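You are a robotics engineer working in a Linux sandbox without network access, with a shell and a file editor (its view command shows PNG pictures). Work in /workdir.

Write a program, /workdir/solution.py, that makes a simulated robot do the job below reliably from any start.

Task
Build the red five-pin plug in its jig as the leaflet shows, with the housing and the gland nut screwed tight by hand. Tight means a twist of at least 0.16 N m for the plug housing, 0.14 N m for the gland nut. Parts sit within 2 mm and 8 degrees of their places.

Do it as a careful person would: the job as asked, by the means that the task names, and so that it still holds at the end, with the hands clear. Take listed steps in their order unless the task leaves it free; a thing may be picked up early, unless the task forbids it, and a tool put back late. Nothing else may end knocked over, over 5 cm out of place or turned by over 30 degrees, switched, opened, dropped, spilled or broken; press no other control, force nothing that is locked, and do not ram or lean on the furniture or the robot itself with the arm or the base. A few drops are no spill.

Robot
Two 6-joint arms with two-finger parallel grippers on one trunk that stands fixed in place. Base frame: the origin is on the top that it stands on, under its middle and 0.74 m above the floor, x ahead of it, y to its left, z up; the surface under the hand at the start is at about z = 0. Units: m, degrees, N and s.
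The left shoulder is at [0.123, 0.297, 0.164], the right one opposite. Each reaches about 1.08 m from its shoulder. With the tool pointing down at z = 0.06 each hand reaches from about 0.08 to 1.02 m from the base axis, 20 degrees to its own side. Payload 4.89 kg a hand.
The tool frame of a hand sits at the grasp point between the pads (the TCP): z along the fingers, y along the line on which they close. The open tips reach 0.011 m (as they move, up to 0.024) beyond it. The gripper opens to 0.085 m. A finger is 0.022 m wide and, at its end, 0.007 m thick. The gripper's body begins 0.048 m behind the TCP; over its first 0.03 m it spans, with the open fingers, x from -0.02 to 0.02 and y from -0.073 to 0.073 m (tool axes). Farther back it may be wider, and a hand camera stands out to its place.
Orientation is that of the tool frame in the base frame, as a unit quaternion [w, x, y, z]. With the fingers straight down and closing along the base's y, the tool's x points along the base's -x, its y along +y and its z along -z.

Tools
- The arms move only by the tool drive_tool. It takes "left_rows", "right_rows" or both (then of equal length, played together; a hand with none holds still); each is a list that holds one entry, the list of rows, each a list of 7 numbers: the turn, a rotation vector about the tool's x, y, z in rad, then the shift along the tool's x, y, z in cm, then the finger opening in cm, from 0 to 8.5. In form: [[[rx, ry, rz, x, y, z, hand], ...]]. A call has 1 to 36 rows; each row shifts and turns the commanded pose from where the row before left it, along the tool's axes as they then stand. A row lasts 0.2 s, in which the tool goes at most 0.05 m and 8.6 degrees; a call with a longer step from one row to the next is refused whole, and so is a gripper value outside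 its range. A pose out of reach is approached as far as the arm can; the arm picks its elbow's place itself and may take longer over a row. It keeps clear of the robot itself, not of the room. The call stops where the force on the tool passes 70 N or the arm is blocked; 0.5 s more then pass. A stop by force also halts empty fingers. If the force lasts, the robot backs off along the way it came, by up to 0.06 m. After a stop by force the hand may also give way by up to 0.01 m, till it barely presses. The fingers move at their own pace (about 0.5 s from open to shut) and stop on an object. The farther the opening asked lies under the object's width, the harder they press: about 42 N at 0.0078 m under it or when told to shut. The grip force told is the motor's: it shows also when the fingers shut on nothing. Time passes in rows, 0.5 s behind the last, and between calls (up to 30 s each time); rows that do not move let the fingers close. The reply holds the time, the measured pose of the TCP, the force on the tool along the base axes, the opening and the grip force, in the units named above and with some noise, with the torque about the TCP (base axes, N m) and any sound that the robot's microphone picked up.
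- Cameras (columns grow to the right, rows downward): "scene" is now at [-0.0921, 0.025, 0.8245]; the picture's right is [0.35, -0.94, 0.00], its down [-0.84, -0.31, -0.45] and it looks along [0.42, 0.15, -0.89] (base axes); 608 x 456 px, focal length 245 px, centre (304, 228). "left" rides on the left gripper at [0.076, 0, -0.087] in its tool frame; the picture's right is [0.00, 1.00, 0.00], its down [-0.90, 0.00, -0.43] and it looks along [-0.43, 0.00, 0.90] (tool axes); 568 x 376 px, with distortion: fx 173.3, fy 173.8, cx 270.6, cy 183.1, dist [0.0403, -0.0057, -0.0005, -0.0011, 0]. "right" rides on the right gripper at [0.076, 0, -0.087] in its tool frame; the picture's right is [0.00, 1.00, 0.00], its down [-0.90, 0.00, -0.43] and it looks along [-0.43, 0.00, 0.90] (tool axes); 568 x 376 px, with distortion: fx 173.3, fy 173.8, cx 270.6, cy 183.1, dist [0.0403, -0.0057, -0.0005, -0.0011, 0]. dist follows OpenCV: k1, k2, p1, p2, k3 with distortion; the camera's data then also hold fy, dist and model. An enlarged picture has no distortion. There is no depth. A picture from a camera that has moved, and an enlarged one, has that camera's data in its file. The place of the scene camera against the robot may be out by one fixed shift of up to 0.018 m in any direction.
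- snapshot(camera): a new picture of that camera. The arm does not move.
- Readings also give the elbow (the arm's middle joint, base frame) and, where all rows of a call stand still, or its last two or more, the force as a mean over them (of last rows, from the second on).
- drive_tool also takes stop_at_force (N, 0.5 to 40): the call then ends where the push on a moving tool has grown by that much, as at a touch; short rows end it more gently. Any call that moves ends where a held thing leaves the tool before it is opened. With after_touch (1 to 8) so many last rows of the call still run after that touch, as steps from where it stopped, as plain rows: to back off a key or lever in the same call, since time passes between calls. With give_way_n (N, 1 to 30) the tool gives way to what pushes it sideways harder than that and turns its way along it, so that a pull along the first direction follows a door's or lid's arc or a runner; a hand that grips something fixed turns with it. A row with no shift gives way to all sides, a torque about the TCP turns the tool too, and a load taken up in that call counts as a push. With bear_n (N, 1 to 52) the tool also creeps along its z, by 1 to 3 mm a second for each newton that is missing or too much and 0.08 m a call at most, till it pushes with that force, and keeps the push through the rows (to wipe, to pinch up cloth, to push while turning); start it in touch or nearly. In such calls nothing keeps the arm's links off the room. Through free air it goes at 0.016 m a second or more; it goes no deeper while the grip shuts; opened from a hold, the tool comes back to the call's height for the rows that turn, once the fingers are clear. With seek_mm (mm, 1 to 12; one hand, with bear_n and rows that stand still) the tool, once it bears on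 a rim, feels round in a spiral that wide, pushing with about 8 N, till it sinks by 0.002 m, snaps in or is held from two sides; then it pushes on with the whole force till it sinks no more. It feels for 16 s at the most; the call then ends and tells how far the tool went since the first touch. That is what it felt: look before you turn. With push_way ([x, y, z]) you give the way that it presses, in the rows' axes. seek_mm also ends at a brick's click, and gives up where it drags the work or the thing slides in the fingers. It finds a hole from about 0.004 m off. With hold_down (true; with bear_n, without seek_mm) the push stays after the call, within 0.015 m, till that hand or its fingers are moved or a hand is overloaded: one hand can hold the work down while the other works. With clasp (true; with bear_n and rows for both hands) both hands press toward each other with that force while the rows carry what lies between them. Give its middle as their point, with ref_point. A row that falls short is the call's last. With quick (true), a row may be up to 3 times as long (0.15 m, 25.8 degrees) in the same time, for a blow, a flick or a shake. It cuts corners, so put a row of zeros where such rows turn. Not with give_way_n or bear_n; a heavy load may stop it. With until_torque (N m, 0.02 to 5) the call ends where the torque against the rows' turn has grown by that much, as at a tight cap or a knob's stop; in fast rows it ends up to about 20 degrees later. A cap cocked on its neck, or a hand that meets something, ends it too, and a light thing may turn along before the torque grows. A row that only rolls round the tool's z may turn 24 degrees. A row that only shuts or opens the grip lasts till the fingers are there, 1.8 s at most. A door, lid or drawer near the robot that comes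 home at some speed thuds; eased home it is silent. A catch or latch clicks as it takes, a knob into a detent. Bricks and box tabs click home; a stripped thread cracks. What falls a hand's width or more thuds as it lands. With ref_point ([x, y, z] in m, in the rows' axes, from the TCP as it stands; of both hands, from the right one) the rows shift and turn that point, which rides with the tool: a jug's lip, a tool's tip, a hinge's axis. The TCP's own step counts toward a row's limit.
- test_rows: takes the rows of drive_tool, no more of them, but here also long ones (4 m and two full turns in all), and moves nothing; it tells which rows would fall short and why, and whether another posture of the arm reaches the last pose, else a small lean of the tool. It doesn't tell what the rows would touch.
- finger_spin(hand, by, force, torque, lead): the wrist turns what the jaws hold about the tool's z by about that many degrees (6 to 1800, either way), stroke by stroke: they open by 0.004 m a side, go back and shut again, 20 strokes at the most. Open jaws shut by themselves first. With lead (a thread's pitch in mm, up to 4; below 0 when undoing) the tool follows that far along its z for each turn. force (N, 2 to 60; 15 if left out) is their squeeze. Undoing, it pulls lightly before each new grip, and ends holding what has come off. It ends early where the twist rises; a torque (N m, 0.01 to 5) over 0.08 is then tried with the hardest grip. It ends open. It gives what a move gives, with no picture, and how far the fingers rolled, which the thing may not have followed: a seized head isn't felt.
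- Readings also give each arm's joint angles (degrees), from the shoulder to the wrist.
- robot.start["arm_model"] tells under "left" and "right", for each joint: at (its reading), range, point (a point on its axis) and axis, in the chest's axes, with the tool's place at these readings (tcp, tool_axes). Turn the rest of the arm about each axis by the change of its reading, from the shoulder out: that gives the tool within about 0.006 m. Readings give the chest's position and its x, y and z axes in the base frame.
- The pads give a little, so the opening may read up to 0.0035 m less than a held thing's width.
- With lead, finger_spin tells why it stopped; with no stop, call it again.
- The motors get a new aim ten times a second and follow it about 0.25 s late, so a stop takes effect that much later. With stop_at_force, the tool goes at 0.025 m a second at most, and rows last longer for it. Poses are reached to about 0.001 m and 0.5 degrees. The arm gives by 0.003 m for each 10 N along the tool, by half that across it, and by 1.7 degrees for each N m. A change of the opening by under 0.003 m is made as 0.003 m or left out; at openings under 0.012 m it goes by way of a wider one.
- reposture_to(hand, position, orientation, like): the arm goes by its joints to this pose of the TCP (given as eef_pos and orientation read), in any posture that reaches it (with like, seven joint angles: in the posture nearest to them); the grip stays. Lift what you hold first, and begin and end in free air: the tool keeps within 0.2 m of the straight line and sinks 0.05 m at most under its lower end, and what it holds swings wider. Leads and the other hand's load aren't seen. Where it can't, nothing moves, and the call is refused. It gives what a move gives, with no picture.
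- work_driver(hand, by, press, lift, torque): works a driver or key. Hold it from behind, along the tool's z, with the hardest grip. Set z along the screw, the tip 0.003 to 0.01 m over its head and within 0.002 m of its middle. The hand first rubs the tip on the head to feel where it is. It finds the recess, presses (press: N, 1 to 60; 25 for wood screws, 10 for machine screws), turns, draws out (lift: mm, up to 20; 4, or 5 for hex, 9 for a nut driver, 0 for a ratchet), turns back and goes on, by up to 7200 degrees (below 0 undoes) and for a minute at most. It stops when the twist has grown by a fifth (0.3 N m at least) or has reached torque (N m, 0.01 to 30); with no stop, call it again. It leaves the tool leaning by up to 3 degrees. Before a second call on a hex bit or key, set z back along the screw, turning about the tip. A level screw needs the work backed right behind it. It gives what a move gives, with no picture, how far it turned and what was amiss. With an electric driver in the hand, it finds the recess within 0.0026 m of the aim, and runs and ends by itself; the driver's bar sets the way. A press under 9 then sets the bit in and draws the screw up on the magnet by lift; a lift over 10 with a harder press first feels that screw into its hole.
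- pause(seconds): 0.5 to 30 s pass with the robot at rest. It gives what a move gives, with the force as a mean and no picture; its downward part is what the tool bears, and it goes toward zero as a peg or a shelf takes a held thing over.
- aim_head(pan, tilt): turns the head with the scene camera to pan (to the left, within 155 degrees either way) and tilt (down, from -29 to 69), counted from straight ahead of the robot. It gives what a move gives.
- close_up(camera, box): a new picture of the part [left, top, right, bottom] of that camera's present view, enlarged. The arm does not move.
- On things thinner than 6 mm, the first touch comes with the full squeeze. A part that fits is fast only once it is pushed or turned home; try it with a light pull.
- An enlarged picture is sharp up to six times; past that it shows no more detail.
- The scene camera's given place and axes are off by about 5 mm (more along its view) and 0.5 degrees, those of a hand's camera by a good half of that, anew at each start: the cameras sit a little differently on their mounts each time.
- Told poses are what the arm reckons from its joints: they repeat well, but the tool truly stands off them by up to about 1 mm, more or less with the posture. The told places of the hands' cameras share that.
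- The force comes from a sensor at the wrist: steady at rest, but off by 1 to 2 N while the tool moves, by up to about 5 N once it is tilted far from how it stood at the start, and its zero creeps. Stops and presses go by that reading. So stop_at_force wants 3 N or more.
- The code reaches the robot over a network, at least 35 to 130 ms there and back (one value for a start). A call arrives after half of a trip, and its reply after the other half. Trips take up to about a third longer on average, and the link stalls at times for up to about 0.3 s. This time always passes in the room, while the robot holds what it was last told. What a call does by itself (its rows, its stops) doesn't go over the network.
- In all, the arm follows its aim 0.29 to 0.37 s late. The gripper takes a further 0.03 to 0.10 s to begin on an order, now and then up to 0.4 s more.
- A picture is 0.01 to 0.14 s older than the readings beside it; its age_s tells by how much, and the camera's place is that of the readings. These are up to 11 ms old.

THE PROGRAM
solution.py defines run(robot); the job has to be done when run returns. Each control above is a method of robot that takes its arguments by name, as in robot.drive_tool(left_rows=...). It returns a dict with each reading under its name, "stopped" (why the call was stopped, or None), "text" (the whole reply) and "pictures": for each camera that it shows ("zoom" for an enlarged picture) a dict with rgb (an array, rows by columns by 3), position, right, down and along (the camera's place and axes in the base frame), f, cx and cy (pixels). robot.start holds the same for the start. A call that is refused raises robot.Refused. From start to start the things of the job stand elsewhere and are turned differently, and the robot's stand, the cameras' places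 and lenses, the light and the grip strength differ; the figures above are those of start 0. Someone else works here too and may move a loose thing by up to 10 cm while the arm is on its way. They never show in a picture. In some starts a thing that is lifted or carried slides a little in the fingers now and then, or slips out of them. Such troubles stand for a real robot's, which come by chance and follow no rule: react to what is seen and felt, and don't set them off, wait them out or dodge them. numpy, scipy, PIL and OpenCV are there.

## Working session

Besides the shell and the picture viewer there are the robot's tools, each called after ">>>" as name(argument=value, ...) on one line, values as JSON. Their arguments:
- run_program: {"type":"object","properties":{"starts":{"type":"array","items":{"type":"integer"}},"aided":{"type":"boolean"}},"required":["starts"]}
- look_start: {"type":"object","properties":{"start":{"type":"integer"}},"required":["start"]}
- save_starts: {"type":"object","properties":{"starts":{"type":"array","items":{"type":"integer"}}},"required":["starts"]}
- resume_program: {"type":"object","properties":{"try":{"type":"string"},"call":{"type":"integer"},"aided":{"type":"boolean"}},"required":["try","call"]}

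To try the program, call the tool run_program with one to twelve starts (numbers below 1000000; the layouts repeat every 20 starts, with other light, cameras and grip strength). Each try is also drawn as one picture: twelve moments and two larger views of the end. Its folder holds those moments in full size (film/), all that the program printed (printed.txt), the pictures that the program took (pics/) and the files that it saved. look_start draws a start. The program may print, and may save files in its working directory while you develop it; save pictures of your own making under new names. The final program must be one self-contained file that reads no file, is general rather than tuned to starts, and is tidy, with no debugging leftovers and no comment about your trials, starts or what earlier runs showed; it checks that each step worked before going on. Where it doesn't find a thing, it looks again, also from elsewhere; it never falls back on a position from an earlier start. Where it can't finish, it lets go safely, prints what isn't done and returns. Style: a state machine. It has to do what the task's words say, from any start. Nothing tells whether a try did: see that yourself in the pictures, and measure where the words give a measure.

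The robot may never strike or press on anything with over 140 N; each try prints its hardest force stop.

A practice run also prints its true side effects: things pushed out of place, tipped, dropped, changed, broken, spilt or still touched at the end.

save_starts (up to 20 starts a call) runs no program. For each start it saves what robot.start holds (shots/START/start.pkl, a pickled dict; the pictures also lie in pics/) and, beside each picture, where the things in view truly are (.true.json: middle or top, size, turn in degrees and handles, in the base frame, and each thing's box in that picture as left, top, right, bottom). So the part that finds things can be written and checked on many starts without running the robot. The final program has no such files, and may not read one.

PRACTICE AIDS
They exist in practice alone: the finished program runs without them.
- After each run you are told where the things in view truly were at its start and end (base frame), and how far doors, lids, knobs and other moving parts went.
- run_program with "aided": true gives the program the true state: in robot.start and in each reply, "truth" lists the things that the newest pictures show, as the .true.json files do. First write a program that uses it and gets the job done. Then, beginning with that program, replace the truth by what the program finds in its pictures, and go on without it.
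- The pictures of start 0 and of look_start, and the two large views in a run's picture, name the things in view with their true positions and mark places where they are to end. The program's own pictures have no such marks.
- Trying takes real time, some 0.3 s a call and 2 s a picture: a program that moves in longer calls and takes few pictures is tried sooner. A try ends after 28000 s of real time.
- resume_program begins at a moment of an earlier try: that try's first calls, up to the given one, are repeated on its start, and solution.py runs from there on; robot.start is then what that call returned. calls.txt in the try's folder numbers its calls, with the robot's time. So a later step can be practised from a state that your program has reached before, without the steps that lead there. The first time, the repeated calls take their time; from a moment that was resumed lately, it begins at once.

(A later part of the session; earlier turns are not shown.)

```bash
cd /workdir && ls && ls runs | tail -20 && cat mk.sh lg.sh && wc -l src/*
```

```text
__pycache__
dev
final.py
layouts.txt
lg.sh
mk.sh
pics
runs
sheet.py
sheet0.png
sheet12.png
sheet18.png
sheet6.png
shots
solution.py
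src
start0
v.png
v2.png
v3.png
014_start18
014_start3
014_start4
014_start5
014_start9
015_start10
015_start12
015_start14
015_start17
015_start19
015_start6
015_start7
015_start8
016_start4
017_start2
018_start2
019_start0
019_start13
019_start15
019_start3
#!/bin/sh
cd /workdir; cat src/[a-f]_*.py > final.py; if [ "$1" = final ]; then cp final.py solution.py; else cat final.py dev/hook.py $1 > solution.py; fi; python3 -m py_compile solution.py && wc -l final.py
#!/bin/sh
# lg.sh run from to [n]
sed -n "/$2/,/$3/p" /workdir/runs/$1*/log.txt | grep -v "tier\|tower\|tray\|holder\|leaflet\|screwdr" | sed 's/ real.*//; s/; the commanded.*//; s/.s line, as far.*//; s/^ *//; s/ Tz -*0.0[0-9]*//' | cut -c1-${5:-150} | head -${4:-60}
  127 src/a_base.py
  143 src/b_shapes.py
  292 src/c_vision.py
  128 src/d_arm.py
   88 src/e_bench.py
  408 src/f_job.py
 1186 total
```

```bash
cd /workdir && cat src/a_base.py src/b_shapes.py
```

```text
"""Builds the five-pin plug in its jig, with both arms and their hand cameras.

Lengths are in mm, angles in degrees, poses are 4x4 matrices in the base frame.
A part's frame has its origin in the middle of its foot, z along its axis and
x toward its key or its big hole.
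"""
from collections import namedtuple
from dataclasses import dataclass
from itertools import product

import cv2
import numpy as np
from scipy.optimize import least_squares
from scipy.spatial.transform import Rotation

# ---------------------------------------------------------------- geometry

UP = np.array([0.0, 0.0, 1.0])
FINGERS_DOWN = np.diag([-1.0, 1.0, -1.0, 1.0])


def pose(position=(0, 0, 0), rotation=None):
    result = np.eye(4)
    result[:3, 3] = position
    if rotation is not None:
        result[:3, :3] = rotation
    return result


def shift(x=0.0, y=0.0, z=0.0):
    return pose((x, y, z))


def turn(x=0.0, y=0.0, z=0.0):
    return pose(rotation=Rotation.from_rotvec([x, y, z], degrees=True).as_matrix())


def nudge(values):
    """The pose made of three shifts and a rotation vector."""
    return shift(*values[:3]) @ turn(*values[3:])


def inverse(frame):
    return np.linalg.inv(frame)


def apply(frame, points):
    return np.asarray(points, float) @ frame[:3, :3].T + frame[:3, 3]


def origin(frame):
    return frame[:3, 3].copy()


def rotation_vector(frame):
    return Rotation.from_matrix(frame[:3, :3]).as_rotvec(degrees=True)


def wrap(angle):
    return (angle + 180.0) % 360.0 - 180.0


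def unit(vectors):
    return vectors / (np.linalg.norm(vectors, axis=-1, keepdims=True) + 1e-9)


def bearing(vector):
    return np.degrees(np.arctan2(vector[1], vector[0]))


def heading(tool):
    """The turn of a hand about the vertical; 0 when it closes along the base's y."""
    return wrap(bearing(tool[:3, 1]) - 90.0)


def tilt(frame):
    return np.degrees(np.arccos(np.clip(frame[2, 2], -1, 1)))


def standing(x, y, z, yaw=0.0):
    return shift(x, y, z) @ turn(z=yaw)


def pointing_down(x, y, z, yaw=0.0):
    return standing(x, y, z, yaw) @ FINGERS_DOWN


def between(start, end, share, yaw=None):
    """A pose on the way from one hand pose to another; `yaw` is the first one's heading with its winding."""
    yaw = heading(start) if yaw is None else yaw
    lean = turn(z=-yaw) @ pose(rotation=start[:3, :3])
    tip = rotation_vector(inverse(lean) @ turn(z=-heading(end)) @ end)
    place = origin(start) + share * (origin(end) - origin(start))
    return standing(*place, yaw + share * (heading(end) - yaw)) @ lean @ turn(*(share * tip))


def at_height(frame, height):
    return shift(z=height - frame[2, 3]) @ frame


def finger_reach(gap):
    """How far the fingertips stand beyond the TCP; they swing on an arc."""
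    return np.sqrt(57.5 ** 2 - (gap / 2 - 5.7) ** 2) - 33.0


def hand_boxes(gap):
    """Fingers, links, body, camera and wrist as opposite corners of boxes in the tool frame."""
    tip, half = finger_reach(gap), gap / 2
    finger = np.array([[(-11, half, tip - 14), (11, half + 8, tip)],
                       [(-12, half, tip - 34), (12, half + 17, tip - 14)],
                       [(-20, half, -48), (20, half + 32, tip - 34)]])
    body = [[(-30, -75, -100), (30, 75, -46)], [(30, -25, -130), (102, 25, -72)], [(-48, -48, -340), (48, 48, -100)]]
    return np.sort(np.concatenate([finger, finger * [1, -1, 1], body]), axis=1)


def clearance(tool, gap, points):
    """How far a hand keeps from the nearest of the points."""
    boxes = hand_boxes(gap)
    local = apply(inverse(tool), points)[:, None]
    outside = np.maximum(np.maximum(boxes[:, 0] - local, local - boxes[:, 1]), 0)
    return np.sqrt((outside ** 2).sum(axis=2).min(initial=1e6))


class Trouble(Exception):
    """A step cannot be finished."""


# ---------------------------------------------------------------- shapes

NOTHING, MAT, BLUE, ORANGE, RED, BRASS, DARK, LIGHT = range(8)
HOLE_CIRCLE = 13.25
HOLE_SPOTS = HOLE_CIRCLE * np.array([[np.cos(a), np.sin(a)] for a in np.radians(72.0 * np.arange(5))])


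def circle(radius, height, count=48, middle=(0.0, 0.0)):
    """Points on a level circle, and the tangents there."""
    angles = np.linspace(0, 2 * np.pi, count, endpoint=False)
    outward = np.c_[np.cos(angles), np.sin(angles), np.zeros(count)]
    return radius * outward + [*middle, height], np.cross(UP, outward)


def line(start, end, spacing=1.5):
    """Points on a straight line, and the tangents there."""
    start, end = np.asarray(start, float), np.asarray(end, float)
    count = max(2, int(np.linalg.norm(end - start) / spacing))
    shares = (np.arange(count)[:, None] + 0.5) / count
    return start + shares * (end - start), np.tile(unit(end - start), (count, 1))


class Shape:
    """A turned part: its outside and its bore as (radius, height) from the foot up.

    `holes` are the radii of the five pin holes, `lines` further straight edges,
    and `top` is (height, colour) where the upper end has a colour of its own.
    """

    SECTOR = 72

    def __init__(self, name, colour, outside, bore=(), holes=(), lines=(), top=None):
        self.name, self.colour, self.top = name, colour, top
        self.outside, self.bore = np.array(outside, float), np.array(bore, float).reshape(-1, 2)
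        self.holes = list(zip(HOLE_SPOTS, holes))
        self.radius, self.height = self.outside.max(axis=0)
        self.middle = UP * (self.outside[0, 1] + self.height) / 2
        self.keyed = bool(holes or lines)
        self.plain = Shape(name, colour, outside, bore, top=top) if self.keyed else self
        rims = [(r, z, (0, 0)) for r, z in (*self.outside, *self.bore)]
        for middle, radius in self.holes:
            rims += [(radius, self.height - 0.8, middle), (radius + 0.75, self.height, middle), (radius, 0.8, middle)]
        spacing = np.clip(self.radius / 12, 0.8, 2.5)
        edges = [circle(r, z, int(max(16, 2 * np.pi * r / spacing)), middle) for r, z, middle in rims]
        edges += [line(*ends) for ends in lines]
        self.points, self.tangents = (np.vstack(column) for column in zip(*edges))
        levels = np.linspace(0, self.height, int(self.height / 5) + 2)
        self.shell = np.vstack([circle(np.interp(z, *self.outside.T[::-1]), z, int(self.radius) + 8)[0] for z in levels]
                               + [circle(self.radius / 3, self.height, 8)[0]] * int(self.height > 10))

    def contains(self, points, skin=0.25):
        x, y, z = np.moveaxis(points, -1, 0)
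        distance = np.hypot(x, y)
        inside = (z > skin) & (z < self.height - skin)
        for level in (z - skin, z + skin):
            inside &= distance < np.interp(level, self.outside[:, 1], self.outside[:, 0]) - skin / 2
            if len(self.bore):
                inside &= distance > np.interp(level, self.bore[:, 1], self.bore[:, 0]) + skin / 2
        for middle, radius in self.holes:
            inside &= np.hypot(x - middle[0], y - middle[1]) > radius + skin + np.maximum(0, z - self.height + 0.8)
        return inside

    def edges(self, eye):
        """Points and tangents of all edges, with the outlines of the walls as seen from `eye`."""
        edges = [(self.points, self.tangents)]
        for (r0, z0), (r1, z1) in zip(self.outside, self.outside[1:]):
            if z1 - z0 < 4:
                continue
            cosine = (r0 + (r1 - r0) / (z1 - z0) * (eye[2] - z0)) / max(np.hypot(*eye[:2]), 1e-6)
            if abs(cosine) < 0.95:
                for angle in np.radians(bearing(eye)) + np.array([-1, 1]) * np.arccos(cosine):
                    c, s = np.cos(angle), np.sin(angle)
                    edges.append(line((r0 * c, r0 * s, z0), (r1 * c, r1 * s, z1), 2.0))
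        return (np.vstack(column) for column in zip(*edges))

    def sections(self):
        """Convex pieces as (points, colour), from the foot up."""
        for (r0, z0), (r1, z1) in zip(self.outside, self.outside[1:]):
            colour = self.top[1] if self.top and z0 >= self.top[0] else self.colour
            yield np.vstack([circle(r0, z0, 20)[0], circle(r1, z1, 20)[0]]), colour

    def openings(self):
        """For each through hole, the circles that one has to look through."""
        if len(self.bore):
            yield [circle(r, z, 20)[0] for r, z in self.bore]
        for middle, radius in self.holes:
            yield [circle(radius, z, 12, middle)[0] for z in (0, self.height)]


class Jig(Shape):
    """The jig; its frame is that of the shroud seated in it."""

    SECTOR = 90
    PLATE = 52.0
    FLOOR = 12.0
    SLOT = 4.1

    def __init__(self):
        self.corners = self.PLATE * np.array([[1, 1, 0], [-1, 1, 0], [-1, -1, 0], [1, -1, 0]]) - 0.8 * UP
        sides = [(0.93 * a + 0.07 * b, 0.07 * a + 0.93 * b) for a, b in zip(self.corners, np.roll(self.corners, 1, 0))]
        slot = [((30, y, z), (37, y, z)) for y in (-self.SLOT, self.SLOT) for z in (0, 13)]
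        super().__init__("jig", LIGHT, [(38, 0), (38, 13), (37, 14)], [(28.5, 0), (28.5, 13), (29.5, 14)],
                         lines=sides + slot)
        x, y = self.points[:, :2].T
        keep = (x < 0) | (x > 40) | (np.abs(y) > self.SLOT - 0.1)
        self.points, self.tangents = self.points[keep], self.tangents[keep]
        self.shell = np.vstack([self.shell, self.points[::2]])

    def contains(self, points, skin=0.25):
        return super().contains(points, skin) & ((points[..., 0] < 0) | (np.abs(points[..., 1]) > self.SLOT + skin))

    def sections(self):
        yield np.vstack([self.corners, self.corners - 6 * UP]), LIGHT

    def openings(self):
        return []


class Pin(Shape):
    """A pin; in its holder only the head shows well, and only the end of that looks like brass."""

    def __init__(self, name, head, shaft, bore):
        top, bore = [(head, 49), (head, 65.8), (head - 1.15, 67)], [(0, 56.5), (bore, 56.5), (bore, 67)]
        super().__init__(name, BRASS, [(shaft - 1.0, 0), (shaft, 2), (shaft, 49), *top], bore)
        self.plain = Shape(name, BRASS, top, bore)
        self.end = Shape(name, BRASS, [(head, 66), (head, 67)])


LABEL = [((x, -4.3, 53), (x, 4.3, 53)) for x in (19.3, 22.3)]
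JIG = Jig()
SHROUD = Shape("shroud", RED, [(28, 0), (28, 36.2), (27.3, 37), (24.6, 37), (24.8, 51.8), (23.7, 53)],
               holes=(4.0, 2.95, 2.95, 2.95, 2.95), lines=LABEL, top=(37, LIGHT))
GASKET = Shape("gasket", DARK, [(28.6, 0.3), (28.6, 5.5)], [(25.15, 0.3), (25.15, 5.3)])
EARTH_PIN = Pin("earth pin", 5.55, 3.5, 3.5)
THIN_PIN = Pin("thin pin", 4.35, 2.5, 2.3)
RETAINER = Shape("retainer", DARK, [(22, 0), (22.6, 0.8), (22.6, 10.2), (22, 11)], holes=(6.25, 5.1, 5.1, 5.1, 5.1))
HOUSING = Shape("housing", RED, [(28.4, 0), (28.4, 31.2), (17.4, 52), (17.4, 54.5), (14.2, 56), (14.2, 62), (13.5, 63)],
                [(25, 0), (25, 30), (6.8, 50.6), (6.8, 54.5), (10.75, 54.5), (10.75, 62.2), (11.6, 63)])
SEAL = Shape("cable seal", DARK, [(10.3, 0.6), (10.3, 17.1), (9.8, 18)], [(5.45, 1), (5.45, 17), (6.7, 18)])
RING = Shape("clamp ring", LIGHT, [(13.2, 0.5), (13.1, 12)], [(10.7, 0.6), (10.6, 11.3), (11.4, 12)])
NUT = Shape("gland nut", LIGHT, [(18.5, 0.4), (18.4, 22), (15.6, 25)], [(14.2, 0), (14.2, 20.8), (6.95, 20.8), (6.95, 25)])
```

```bash
cd /workdir && cat src/c_vision.py src/d_arm.py
```

```text
# ---------------------------------------------------------------- vision

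CAMERA = shift(76.0, 0.0, -86.3) @ turn(y=-25.46) @ turn(z=90.0)


class View:
    """An undistorted picture of a hand camera, with the hand's pose when it was taken."""

    def __init__(self, picture, tcp, gap, mount):
        self.rgb = cv2.GaussianBlur(picture["rgb"].astype(np.float32), (0, 0), 0.8)
        self.size = np.array(self.rgb.shape[1::-1])
        self.focal = picture["f"]
        self.middle = np.array([picture["cx"], picture["cy"]]) - 0.5
        axes = np.array([picture["right"], picture["down"], picture["along"]]).T
        self.tool = pose(tcp, Rotation.from_matrix(axes @ CAMERA[:3, :3].T).as_matrix())
        self.hand = hand_boxes(gap)[:-2]
        self.set_mount(mount)
        self.colours = self.name_colours()
        for box in self.hand:
            self.fill(self.colours, apply(self.tool, np.maximum(list(product(*box.T)), [-99, -99, -60])), NOTHING)

    def set_mount(self, mount):
        self.camera = self.tool @ CAMERA @ nudge(mount)
        self.eye = origin(self.camera)

    def name_colours(self):
        red, green, blue = np.moveaxis(np.log(self.rgb + 4), -1, 0)
        warm, cool, level = red - green, blue - green, np.log(self.rgb.max(axis=2) + 4)
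        colours = np.select(
            [(warm > 0.5) & (cool > -0.2), warm > 0.42, (warm > -0.12) & (cool < -0.36),
             cool > 0.24, warm < -0.2], [RED, ORANGE, BRASS, BLUE, MAT], NOTHING).astype(np.uint8)
        gain = np.array([0, 0, 0.45, 0.7, 0.42, 0.7])
        plain = colours == NOTHING
        mat_level = np.median((level - gain[colours])[~plain]) if not plain.all() else np.log(110)
        colours[plain] = np.where(level[plain] < mat_level - 0.15, DARK, LIGHT)
        colours[plain & (warm < -0.11) & (cool < 0.03) & (abs(level - mat_level - 0.2) < 0.35)] = MAT
        colours[(level < mat_level - 1.0) | (colours == BLUE) & (level < mat_level - 0.05) & (cool < 0.48)] = DARK
        return colours

    def project(self, points):
        local = (points - self.eye) @ self.camera[:3, :3]
        return self.focal * local[..., :2] / np.maximum(local[..., 2:], 1.0) + self.middle

    def ray(self, pixels):
        pixels = (np.asarray(pixels, float) - self.middle) / self.focal
        return np.concatenate([pixels, np.ones_like(pixels[..., :1])], axis=-1) @ self.camera[:3, :3].T

    def on_level(self, pixels, height):
        ray = self.ray(pixels)
        return self.eye + ray * (height - self.eye[2]) / np.minimum(ray[..., 2:], -1e-3)

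    def scale(self, point):
        """Pixels per mm at a point."""
        return self.focal / max((point - self.eye) @ self.camera[:3, 2], 1.0)

    def in_picture(self, points):
        pixels = self.project(points)
        return ((pixels > 2) & (pixels < self.size - 3)).all(axis=-1)

    def colours_at(self, points):
        """The colour seen toward each point; NOTHING where it is out of the picture or seen too flatly."""
        pixels = np.clip(np.round(self.project(points)), 0, self.size - 1).astype(int)
        steep = unit(self.eye - points)[..., 2] > 0.55
        return np.where(self.in_picture(points) & steep, self.colours[pixels[..., 1], pixels[..., 0]], NOTHING)

    def fill(self, image, points, value):
        corners = np.clip(self.project(points), -4000, 4000)
        cv2.fillConvexPoly(image, cv2.convexHull(np.round(corners * 8).astype(np.int32)), value, shift=3)
        return image

    def hand_hides(self, points):
        eye = apply(inverse(self.tool), self.eye)
        rays = (apply(inverse(self.tool), points) - eye)[:, None, None] + 1e-9
        crossings = (self.hand - eye) / rays
        enters, leaves = crossings.min(axis=2).max(axis=2), crossings.max(axis=2).min(axis=2)
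        return ((enters < leaves) & (enters > 0) & (enters < 1)).any(axis=1)

    def sees(self, points, blockers=()):
        """Which points lie in the picture, hidden neither by the hand nor by (shape, pose) blockers."""
        seen = self.in_picture(points) & ~self.hand_hides(points)
        steps = np.r_[np.arange(0.5, 6, 0.7), np.arange(6, 90, 2.0)]
        for shape, frame in blockers:
            local, eye = apply(inverse(frame), points[seen]), apply(inverse(frame), self.eye)
            seen[seen] = ~shape.contains(local[:, None] + steps[:, None] * unit(eye - local)[:, None]).any(axis=1)
        return seen


class Edges:
    """The picture's edges that lie near the edges of a shape, searched across these."""

    def __init__(self, view, shape, frame, reach, blockers=()):
        points, tangents = shape.edges(apply(inverse(frame), view.eye))
        world = apply(frame, points)
        seen = view.sees(world, [(shape, frame), *blockers])
        self.view, self.points, self.scale = view, points[seen], view.scale(world.mean(axis=0))
        self.pixels = view.project(world[seen])
        along = unit(view.project(apply(frame, self.points + 0.05 * tangents[seen])) - self.pixels)
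        self.across = along[:, ::-1] * [1, -1]
        self.offsets = self.strengths = np.zeros((0, 5))
        if seen.any():
            self.find_peaks(along, reach * self.scale + 3)

    def find_peaks(self, along, reach):
        steps = np.arange(-np.ceil(reach), np.ceil(reach) + 0.1, 0.5)
        profile = 0
        for aside in (-1.2, 0, 1.2):
            grid = (self.pixels + aside * along)[:, None] + steps[:, None] * self.across[:, None]
            profile += cv2.remap(self.view.rgb, grid.astype(np.float32), None, cv2.INTER_CUBIC,
                                 borderMode=cv2.BORDER_REPLICATE) / 3
        slope = np.linalg.norm(profile[:, 3:] - profile[:, :-3], axis=2) / 1.5
        before, here, after = slope[:, :-2], slope[:, 1:-1], slope[:, 2:]
        peaks = np.where((here >= before) & (here > after), here, 0)
        offsets = steps[1:-4] + 0.75 + 0.25 * (before - after) / np.minimum(before - 2 * here + after, -1e-6)
        best = np.argsort(-peaks, axis=1)[:, :5]
        peaks = np.take_along_axis(peaks, best, 1)
        self.offsets = np.where(peaks > 0, np.take_along_axis(offsets, best, 1), 1e3)
        self.strengths = peaks ** 2 / (peaks ** 2 + 25)

    def moved(self, frame):
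        """How far, in pixels, each edge point goes across its edge with the shape in `frame`."""
        return ((self.view.project(apply(frame, self.points)) - self.pixels) * self.across).sum(axis=1)

    def match(self, moved, slack):
        """For each point, the best edge near it: how well it fits and where it lies."""
        width = max(0.8, slack * self.scale)
        fit = self.strengths * np.exp(-0.5 * ((moved[..., None] - self.offsets) / width) ** 2)
        if moved.ndim > 1:
            return fit.max(axis=-1), None
        rows, best = np.arange(len(moved)), fit.argmax(axis=1)
        return fit[rows, best], self.offsets[rows, best]


def fit_pose(views, shape, frame, freedom, blockers=(), pivot=None, tries=1500):
    """Fits a shape's edges to pictures. Returns its pose and the share of its edges found.

    `freedom` tells how far it may shift along and turn about the axes of `pivot`, which
    are the base's axes at the shape's middle unless given.
    """
    freedom = np.asarray(freedom, float)
    pivot = shift(*apply(frame, shape.middle)) if pivot is None else pivot
    rest, free = inverse(pivot) @ frame, np.flatnonzero(freedom)
    basis = np.eye(6)[free] * freedom
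    random = np.random.default_rng(0)
    values, support = np.zeros(len(free)), 0.0

    def placed(values):
        return pivot @ nudge(values @ basis) @ rest

    arm = np.linalg.norm(apply(rest, shape.points), axis=1).mean()
    span = np.linalg.norm(freedom[:3]) + np.radians(np.linalg.norm(freedom[3:])) * arm
    for share in (1.0, 0.35, 0.12, 0.0):
        found = [Edges(view, shape, placed(values), min(share * span, 8) + 0.5, blockers) for view in views]
        found = [edges for edges in found if len(edges.points) > 8]
        if not found:
            return frame, 0.0
        slopes = [np.array([edges.moved(placed(values + 0.01 * axis)) for axis in np.eye(len(free))]) * 100
                  for edges in found]
        slack = np.clip(share * span / 8, 0.15, 0.7)
        change = np.zeros(len(free))
        if share:
            trials = random.uniform(-share, share, (tries, len(free))) * random.uniform(0.3, 1, (tries, 1)) ** 0.5
            trials[0] = 0
            scores = 0
            for edges, slope in zip(found, slopes):
                some = random.permutation(len(edges.points))[:250]
                width = max(0.8, slack * edges.scale)
                apart = ((trials @ slope[:, some])[..., None] - edges.offsets[some]) / width
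                scores += (edges.strengths[some] / (1 + apart ** 2)).max(axis=-1).sum(axis=1)
            change = trials[np.argmax(scores)]
        for _ in range(5):
            normal, pull = np.eye(len(free)) * 4.0, -4.0 * values
            for edges, slope in zip(found, slopes):
                weights, offsets = edges.match(change @ slope, slack)
                weights = weights / max(1.0, 0.25 * edges.scale) ** 2
                normal += (slope * weights) @ slope.T
                pull += (slope * weights) @ offsets
            change = np.linalg.solve(normal, pull)
        values = values + change
        support = np.concatenate([edges.match(change @ slope, 0.2)[0] for edges, slope in zip(found, slopes)]).mean()
    return placed(values), float(support)


def best_turn(view, shape, frame, step):
    """Turns a keyed shape about its axis, in steps, to where its edges lie best on those of the picture."""
    def strength(turned):
        edges = Edges(view, shape, turned, 0.3)
        return edges.match(np.zeros(len(edges.points)), 0.25)[0].sum() / max(len(edges.points), 1)

    return max((frame @ turn(z=angle) for angle in np.arange(0, 360 if step == shape.SECTOR else shape.SECTOR, step)),
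               key=strength)


def measure(view, shape, frame, reach):
    """Fits a resting shape that is within `reach` of `frame`, however it is turned about its axis."""
    frame, support = fit_pose([view], shape.plain, frame, [reach, reach, 0, 0, 0, 0], tries=500)
    if shape.keyed and tilt(frame) < 10:
        for step in (4, shape.SECTOR):
            frame, support = fit_pose([view], shape, best_turn(view, shape, frame, step), [1, 1, 0, 0, 0, 4], tries=300)
    return frame, support


def paint(view, shape, frame):
    """The colours that a shape would show in a picture."""
    image = np.zeros(view.size[::-1], np.uint8)
    sections = list(shape.sections())
    for points, colour in sections if apply(inverse(frame), view.eye)[2] > shape.height / 2 else sections[::-1]:
        view.fill(image, apply(frame, points), colour)
    for rims in shape.openings():
        image[np.all([view.fill(np.zeros_like(image), apply(frame, rim), 1) for rim in rims], axis=0)] = NOTHING
    return image


def looks_like(colours, colour):
    """Brass gleams, and then looks light."""
    return (colours == colour) | (colours == LIGHT) & (colour == BRASS)


def match_colours(view, shape, frame, reach=0):
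    """How well the colours in and around a shape's outline fit, at best within `reach` pixels; and where."""
    image = paint(view, shape, frame)
    band = int(np.clip(np.ceil(2.5 * view.scale(origin(frame))), 3, 15))
    left, top, width, height = cv2.boundingRect(image)
    if min(width, height) < 3:
        return 0.0, np.zeros(2)
    pad = band + reach
    image = np.pad(image[top:top + height, left:left + width], band)
    seen = np.pad(view.colours, pad)[top:top + height + 2 * pad, left:left + width + 2 * pad]
    body = (image > 0).astype(np.uint8)
    around = (cv2.dilate(body, np.ones((2 * band + 1,) * 2)) - cv2.dilate(body, np.ones((3, 3)))).astype(np.float32)
    score = 0
    for colour in np.unique(image[image > 0]):
        weights = (image == colour) / body.sum() - around / around.sum()
        score += cv2.matchTemplate(looks_like(seen, colour).astype(np.float32), weights.astype(np.float32), cv2.TM_CCORR)
    _, best, _, place = cv2.minMaxLoc(score)
    return best, np.array(place) - reach


def spot(view, shape, rest, least=0.35):
    """Places where a shape shows in a picture, resting as `rest` does at the base's origin: (score, pose)."""
    middle = apply(rest, shape.middle)
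    cell = int(max(20, 1.5 * shape.radius * view.scale(view.on_level(view.size / 2, middle[2]))))
    found = []
    for row in range(0, view.size[1], cell):
        for column in range(0, view.size[0], cell):
            patch = view.colours[row:row + cell, column:column + cell]
            if looks_like(patch, shape.colour).sum() < 12:
                continue
            pixel = np.array([column, row]) + np.array(patch.shape[::-1]) / 2
            for reach in (cell // 2 + 4, 4):
                score, offset = match_colours(view, shape, shift(*(view.on_level(pixel, middle[2]) - middle)) @ rest, reach)
                pixel = pixel + offset
                if score < 0.7 * least:
                    break
            if score >= least:
                found.append((score, shift(*(view.on_level(pixel, middle[2]) - middle)) @ rest))
    return distinct(found, shape.radius)


def distinct(found, apart):
    """The best of (score, pose) findings that lie close together, best first."""
    kept = []
    for score, frame in sorted(found, key=lambda finding: -finding[0]):
        if all(np.linalg.norm(origin(frame)[:2] - origin(other)[:2]) > apart for _, other in kept):
            kept.append((score, frame))
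    return kept


def calibrate(views, jig):
    """Finds how a camera sits on its mount from pictures of the jig. Returns mount, jig and the misfit."""
    frames = [fit_pose([view], JIG, fit_pose([view], JIG, jig, [8, 8, 0, 0, 0, 3])[0], [2, 2, 4, 0, 0, 1])[0]
              for view in views]
    values = np.zeros(10)

    def jig_at(values):
        return shift(*values[6:9]) @ jig @ turn(z=values[9])

    def misfits(values):
        result = []
        for view, edges, (weights, offsets) in zip(views, found, matches):
            view.set_mount(values[:6])
            result.append(((edges.moved(jig_at(values)) - offsets) / edges.scale)[weights > 0.3])
        return np.concatenate([*result, values[:3] * 0.05, values[3:6] * 0.3, values[8:9]])

    for slack in (0.4, 0.3, 0.2):
        found = [Edges(view, JIG, frame, 1.0) for view, frame in zip(views, frames)]
        matches = [edges.match(np.zeros(len(edges.points)), slack) for edges in found]
        values = least_squares(misfits, values, loss="soft_l1", f_scale=0.1).x
        misfit = np.median(np.abs(misfits(values)))
        frames = [jig_at(values)] * len(views)
    return values[:6], frames[0], misfit


# ---------------------------------------------------------------- arms


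class Arm:
    """One arm with its gripper and its camera."""

    KEEP_OFF = 275.0

    def __init__(self, robot, side):
        self.robot, self.side = robot, side
        self.sign = 1 if side == "left" else -1
        self.reply = robot.start
        self.lens = robot.start["pictures"][side]
        self.foot = 1000 * np.array(robot.start["arm_model"][side]["point"][0][:2])
        self.mount, self.jig = np.zeros(6), None
        self.opening = min(85.0, self.gap)
        self.aim, self.yaw = None, None
        self.accept_pose()

    def reading(self, name):
        return np.asarray(self.reply[f"{self.side}_{name}"], float)

    @property
    def tool(self):
        w, x, y, z = self.reading("orientation")
        return pose(self.reading("eef_pos") * 1000, Rotation.from_quat([x, y, z, w]).as_matrix())

    @property
    def gap(self):
        return float(self.reading("finger_gap")) * 1000

    def accept_pose(self):
        """Takes the measured pose as the commanded one, with the wrist's winding."""
        self.aim = self.tool
        joints = self.reading("joint angles")
        winding = self.sign * (joints[-1] - joints[0])
        self.yaw = winding + wrap(heading(self.aim) - winding)

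    def rows_to(self, target, step, swing):
        """Rows along a straight line that never wind the wrist through its stop."""
        start, yaw = self.aim, self.yaw
        spin = heading(target) - yaw
        tip = np.linalg.norm(rotation_vector(inverse(turn(z=spin) @ start) @ target))
        count = int(np.ceil(max(np.linalg.norm(origin(target) - origin(start)) / step, (abs(spin) + tip) / swing, 1)))
        rows = []
        for share in np.arange(1, count + 1) / count:
            change = inverse(self.aim) @ between(start, target, share, yaw)
            angles = np.round(np.radians(rotation_vector(change)), 3)
            travel = np.round(origin(change), 1)
            self.aim = self.aim @ shift(*travel) @ turn(*np.degrees(angles))
            rows.append([*map(float, angles), *map(float, travel / 10), self.opening / 10])
        self.yaw = yaw + spin
        return rows

    def way_round(self, start, end):
        """Poses from `start` to `end` that keep away from the arm's own foot."""
        poses = [between(start, end, share) for share in np.linspace(0, 1, 4)]
        aways = [origin(frame)[:2] - self.foot for frame in poses]
        pushes = [unit(away) * max(0.0, self.KEEP_OFF - np.linalg.norm(away)) for away in aways]
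        return [start, *(shift(*push) @ frame for push, frame in zip(pushes, poses) if np.any(pushes)), end]

    def can_reach(self, targets):
        now = self.aim, self.yaw
        rows = [row for target in targets for row in self.rows_to(target, 500, 120)]
        self.aim, self.yaw = now
        return "fall short" not in self.robot.test_rows(**{f"{self.side}_rows": [rows]})["text"]

    def rest_rows(self, count):
        return [[0.0] * 6 + [self.opening / 10] for _ in range(count)]

    def drive(self, rows, **options):
        for first in range(0, len(rows), 36):
            self.reply = self.robot.drive_tool(**{f"{self.side}_rows": [rows[first:first + 36]]}, **options)
            if self.reply["stopped"]:
                return False
        return True

    def move(self, *targets, opening=None, step=35.0, swing=8.0, settle=1):
        """Moves through the poses; tells whether the hand got to the last one."""
        if opening is not None:
            self.opening = float(np.clip(opening, 0, 85))
        rows = [row for target in targets for row in self.rows_to(target, step, swing)]
        done = self.drive(rows + self.rest_rows(settle))
        miss = inverse(self.aim) @ self.tool
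        if done and np.linalg.norm(origin(miss)) < 2.0 and np.linalg.norm(rotation_vector(miss)) < 1.2:
            return True
        self.accept_pose()
        return False

    def feel(self, way, force, step=2.0):
        """Moves by `way` until the hand meets something; tells whether it did."""
        start = self.aim
        if self.drive(self.rows_to(shift(*way) @ start, step, 8.0), stop_at_force=force):
            return False
        direction = unit(np.asarray(way, float))
        self.aim = shift(*(direction * (direction @ (origin(self.tool) - origin(start))))) @ start
        return True

    def grip(self, opening):
        self.opening = float(np.clip(opening, 0, 85))
        self.drive(self.rest_rows(1))
        return self.gap

    def seek(self, reach, force):
        """Feels round with the held part until it sinks in, and pushes it home."""
        self.drive(self.rest_rows(2), bear_n=force, seek_mm=reach, push_way=[*map(float, -self.aim[2, :3])])
        self.accept_pose()

    def spin(self, angle, lead, torque):
        """Screws the part between the fingers; tells whether the twist rose to `torque`."""
        self.reply = self.robot.finger_spin(hand=self.side, by=angle, force=15, torque=torque, lead=lead)
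        self.accept_pose()
        return "rose to the torque" in (self.reply["stopped"] or "")

    def look(self, point, size):
        """An enlarged picture that shows `size` mm around a point."""
        lens = self.lens
        x, y, depth = apply(inverse(self.tool @ CAMERA @ nudge(self.mount)), point)
        height, width = lens["rgb"].shape[:2]
        depth = max(depth, 30.0)
        half = np.array([width, height]) * np.clip(lens["f"] * size / depth / height, 1 / 6, 1) / 2
        middle = lens["f"] * np.array([x, y]) / depth + [lens["cx"], lens["cy"]]
        middle = np.clip(middle, half, [width, height] - half)
        box = [int(round(value)) for value in (*(middle - half), *(middle + half))]
        picture = self.robot.close_up(camera=self.side, box=box)["pictures"]["zoom"]
        return View(picture, origin(self.tool), self.gap, self.mount)
```

```bash
cd /workdir && cat src/e_bench.py; cat dev/hook.py
```

```text
# ---------------------------------------------------------------- the bench

Sighting = namedtuple("Sighting", "score shape frame")


def apart(one, other):
    return np.linalg.norm(origin(one)[:2] - origin(other)[:2])


class Bench:
    """What the pictures have shown of the work top: trays, the leaflet and the loose parts."""

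    CELL, RIM, TRAY_FLOOR = 2.5, 14.0, 4.0
    STATION = 470.0

    def __init__(self):
        x, y = np.mgrid[-50:800:self.CELL, -700:800:self.CELL]
        self.cells = np.dstack([x, y, np.zeros_like(x)])
        self.floor = np.zeros(x.shape, np.uint8)
        self.depth = np.zeros(x.shape)
        self.rims = self.leaflet = np.zeros((0, 3))
        self.loose = []

    def record(self, view):
        """Maps the mat, the trays with their rims, and the leaflet that stands behind them."""
        low, high = (view.colours_at(self.cells + height * UP) for height in (0, self.RIM))
        self.floor[np.isin(low, (LIGHT, RED, DARK)) & (self.floor == NOTHING)] = LIGHT
        self.floor[np.isin(low, (BLUE, ORANGE)) & (low == high)] = BLUE
        self.floor[(low == MAT) | (high == MAT)] = MAT
        mat, tray = (cv2.morphologyEx(np.uint8(self.floor == kind), cv2.MORPH_OPEN, np.ones((3, 3))) for kind in (MAT, BLUE))
        self.rims = self.cells[tray & cv2.dilate(mat, np.ones((5, 5))) > 0] + self.RIM * UP
        paper = cv2.morphologyEx(np.uint8(self.floor == LIGHT), cv2.MORPH_CLOSE, np.ones((3, 3)))
        paper[self.cells[..., 0] < 300] = 0
        paper = cv2.morphologyEx(paper, cv2.MORPH_OPEN, np.ones((7, 61)), borderValue=0)
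        self.depth = self.CELL * np.cumsum(np.maximum.accumulate(paper, axis=0), axis=0)
        depth = cv2.dilate(self.depth, np.ones((9, 13)))[::2, ::4]
        self.leaflet = (self.cells[::2, ::4] + 2.75 * depth[..., None] * UP)[(depth > 0) & (depth < 105)]

    def under(self, layer, points):
        index = np.round((points - self.cells[0, 0])[..., :2] / self.CELL).astype(int)
        index = np.clip(index, 0, np.array(layer.shape) - 1)
        return layer[index[..., 0], index[..., 1]]

    def floor_height(self, shape, frame):
        around = self.under(self.floor, origin(frame) + circle(shape.radius + 4, 0)[0])
        return self.TRAY_FLOOR if (around == BLUE).sum() >= (around == MAT).sum() else 0.0

    def candidates(self, view, shape, jig):
        """Where a shape's colours show on this station's work top."""
        if isinstance(shape, Pin):
            found = [(score, frame) for score, frame in spot(view, shape.end, shift(z=self.TRAY_FLOOR))
                     if (self.under(self.floor, origin(frame) + circle(12, 0)[0]) == BLUE).mean() > 0.3]
        else:
            found = [(score, at_height(frame, self.floor_height(shape, frame))) for score, frame in spot(view, shape, shift(z=2))]
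        return [(score, frame) for score, frame in found if apart(frame, jig) > 45
                and abs(frame[1, 3] - jig[1, 3]) < self.STATION and self.under(self.depth, origin(frame)) < 5][:7]

    def survey(self, view, shapes, jig):
        """Brings the list of loose parts up to date from a picture; returns what it showed."""
        self.record(view)
        found = []
        for shape in shapes:
            for score, frame in self.candidates(view, shape, jig):
                frame, support = measure(view, shape, frame, 3.0)
                found.append(Sighting(score + 2 * support, shape, frame))
        unseen = [old for old in self.loose
                  if old.shape not in shapes or not view.sees(apply(old.frame, old.shape.shell)).all()]
        self.loose, shown, taken = [], [], np.zeros(view.colours.shape, bool)
        for new in sorted(unseen + found, key=lambda sighting: -sighting.score - 0.6 * np.log(sighting.shape.radius)):
            if new.score < 1.5 or any(apart(new.frame, old.frame) < max(new.shape.radius, old.shape.radius)
                                       for old in self.loose):
                continue
            if any(new is other for other in found):
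                body = paint(view, new.shape, new.frame) > 0
                if (body & taken).sum() > 0.5 * body.sum():
                    continue
                taken |= body
                shown.append(new)
            self.loose.append(new)
        return shown

    def forget(self, sighting):
        self.loose = [other for other in self.loose if other is not sighting]

    def obstacles(self):
        return np.vstack([self.rims, self.leaflet, *(apply(frame, shape.shell) for _, shape, frame in self.loose)])




# ======== development hook ========
import pickle, time, traceback, sys, os
np.set_printoptions(precision=1, suppress=True, linewidth=200)
LOG = open('log.txt', 'w', buffering=1); T0 = time.time(); G = dict(n=0, pic=0, truth={}, quiet=0)
def log(*a): print(*a, file=LOG)
def desc(f): return '%s yaw %.1f tilt %.1f' % (origin(f), bearing(f[:3, 0]), tilt(f))
class Spy:
    def __init__(s, r): s.r = r; s.start = r.start; s.Refused = r.Refused
    def __getattr__(s, name):
        def call(**k):
            try: r = getattr(s.r, name)(**k)
            except s.r.Refused as e: log('   REFUSED', name, e); raise
            G['n'] += 1; G['reply'] = r
            if name == 'test_rows':
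                if 'fall short' in r['text']: log('   #%d test' % G['n'], r['text'][-170:].replace('\n', ' '))
                return r
            if name == 'close_up': G['picture'] = r['pictures']['zoom']
            else:
                h = k.get('hand') or ('left' if 'left_rows' in k else 'right')
                extra = [l for l in r['text'].split('\n') if not l.startswith(('left', 'right', 'time', 'chest', 'head', 'stopped', 'truth'))]
                log('   #%d %.0fs %s %s' % (G['n'], r['time_s'], name[:5], h[0]), np.array(r[h + '_eef_pos']) * 1000, 'gap %.1f' % (r[h + '_finger_gap'] * 1000),
                    'F', r[h + '_wrist_force'], 'Tz', r[h + '_torque'][2], (r['stopped'] or '').replace('the commanded pose now lies on the row', '').replace('the force on the tool changed by as much as was asked', 'TOUCH')[:150], str(extra)[:200] if extra else '')
            if name == 'close_up': G['now'] = r.get('truth') or []
            return r
        return call
_look = Arm.look
def look(self, point, size):
    v = _look(self, point, size); G['pic'] += 1; v.id = G['pic']
    pickle.dump(dict(picture=G['picture'], tcp=origin(self.tool), gap=self.gap, mount=self.mount, truth=G['now'], jig=self.jig, held=G['job'].held), open('p%03d.pkl' % v.id, 'wb'))
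    log('   picture p%03d' % v.id, 'at', np.array(point))
    for t in G['now']:
        key = (t['name'], tuple(t['centre']), t.get('tilt'))
        if key not in G['truth']:
            G['truth'][key] = 1; log('      TRUE', t['name'], np.array(t['centre']) * 1000, 'yaw', t.get('yaw'), 'tilt', t.get('tilt'), t.get('foot_top_z'))
    return v
Arm.look = look
def quiet(f):
    def g(*a, **k):
        G['quiet'] += 1
        try: return f(*a, **k)
        finally: G['quiet'] -= 1
    return g
_fit = fit_pose
def fit_pose(views, shape, frame, freedom, *a, **k):
    f, s = _fit(views, shape, frame, freedom, *a, **k)
    if not G['quiet']: log('      fit', shape.name, list(freedom), 'moved', origin(f) - origin(frame), '->', desc(f), 'support %.2f' % s)
    return f, s
measure = quiet(measure)
_cal = quiet(calibrate)
def calibrate(views, jig):
    r = _cal(views, jig); log('      mount', r[0].round(2).tolist(), desc(r[1]), 'misfit %.2f' % r[2]); return r
_survey = quiet(Bench.survey)
def survey(self, *a, **k):
    r = _survey(self, *a, **k)
    for x in r: log('      seen', x.shape.name, '%.2f' % x.score, desc(x.frame))
    return r
Bench.survey = survey
_plan = Job.plan
def plan(self, *a, **k):
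    r = _plan(self, *a, **k); t = a[0].frame @ r[1]; log('      plan', r[0].side, 'heading %.0f lean %.0f' % (heading(t), 180 - tilt(t))); return r
Job.plan = plan
import io
SH = {v.name: v for v in (JIG, SHROUD, GASKET, EARTH_PIN, THIN_PIN, RETAINER, HOUSING, SEAL, RING, NUT)}
def snap(job, name):
    class P(pickle.Pickler):
        def persistent_id(s, o):
            if isinstance(o, Shape): return ('shape', o.name)
            if isinstance(o, Step): return ('step', [i for i, x in enumerate(STEPS) if x is o][0])
            if isinstance(o, Sighting): return ('sighting', (o.score, o.shape.name, o.frame))
            if isinstance(o, Arm): return ('arm', o.side)
    arms = {a.side: {k: ({x: y for x, y in v.items() if x != 'pictures'} if k == 'reply' else v) for k, v in vars(a).items() if k != 'robot'} for a in job.arms}
    for d in arms.values(): d['lens'] = dict(d['lens'], rgb=np.zeros(d['lens']['rgb'].shape[:2] + (0,)))
    P(open('s%03d.pkl' % G['n'], 'wb')).dump((name, {k: v for k, v in vars(job).items() if k not in ('robot', 'bench')}, {k: v for k, v in vars(job.bench).items() if k != 'cells'}, arms, G['pic']))
def restore(robot, path):
    arms = {s: Arm.__new__(Arm) for s in ('left', 'right')}; seen = {}
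    class U(pickle.Unpickler):
        def persistent_load(s, p):
            k, v = p
            if k == 'sighting': return seen.setdefault(v[2].tobytes(), Sighting(v[0], SH[v[1]], v[2]))
            return SH[v] if k == 'shape' else STEPS[v] if k == 'step' else arms[v]
    name, j, b, a, G['pic'] = U(open(path, 'rb')).load()
    for s in arms: vars(arms[s]).update(a[s], robot=robot)
    job = Job.__new__(Job); vars(job).update(getattr(Job, 'DEFAULTS', {})); vars(job).update(j, robot=robot, bench=Bench()); vars(job.bench).update(b)
    G['n'] = int(path[-7:-4]); return job, name
RESUME = None
def state(name):
    f = getattr(Job, name)
    def g(self, *a):
        log('%s [%s] #%d real %.0f cpu %.0f' % (name.upper(), self.todo[0].shape.name if self.todo else '', G['n'], time.time() - T0, time.process_time())); snap(self, name); return f(self, *a)
    setattr(Job, name, g)
for n in 'raise_hands find_jig calibrate_cameras search approach pick carry line_up insert release screw inspect press lost finish give_up set_down'.split():
    if hasattr(Job, n): state(n)
_print = print
def print(*a, **k):
    if 'file' not in k:
        log('>>', *a)
        if str(a[0]).endswith('fitted'): return
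    _print(*a, **k)
def run(robot):
    if RESUME:
        job, name = restore(Spy(robot), RESUME[0]); job.raise_hands = getattr(job, RESUME[1] or name)
    else: job = Job(Spy(robot))
    G['job'] = job
    try: job.run()
    except Exception: log(traceback.format_exc()); _print(traceback.format_exc()[-400:])
    _print('real %.0f s, pictures %d' % (time.time() - T0, G['pic']))
```

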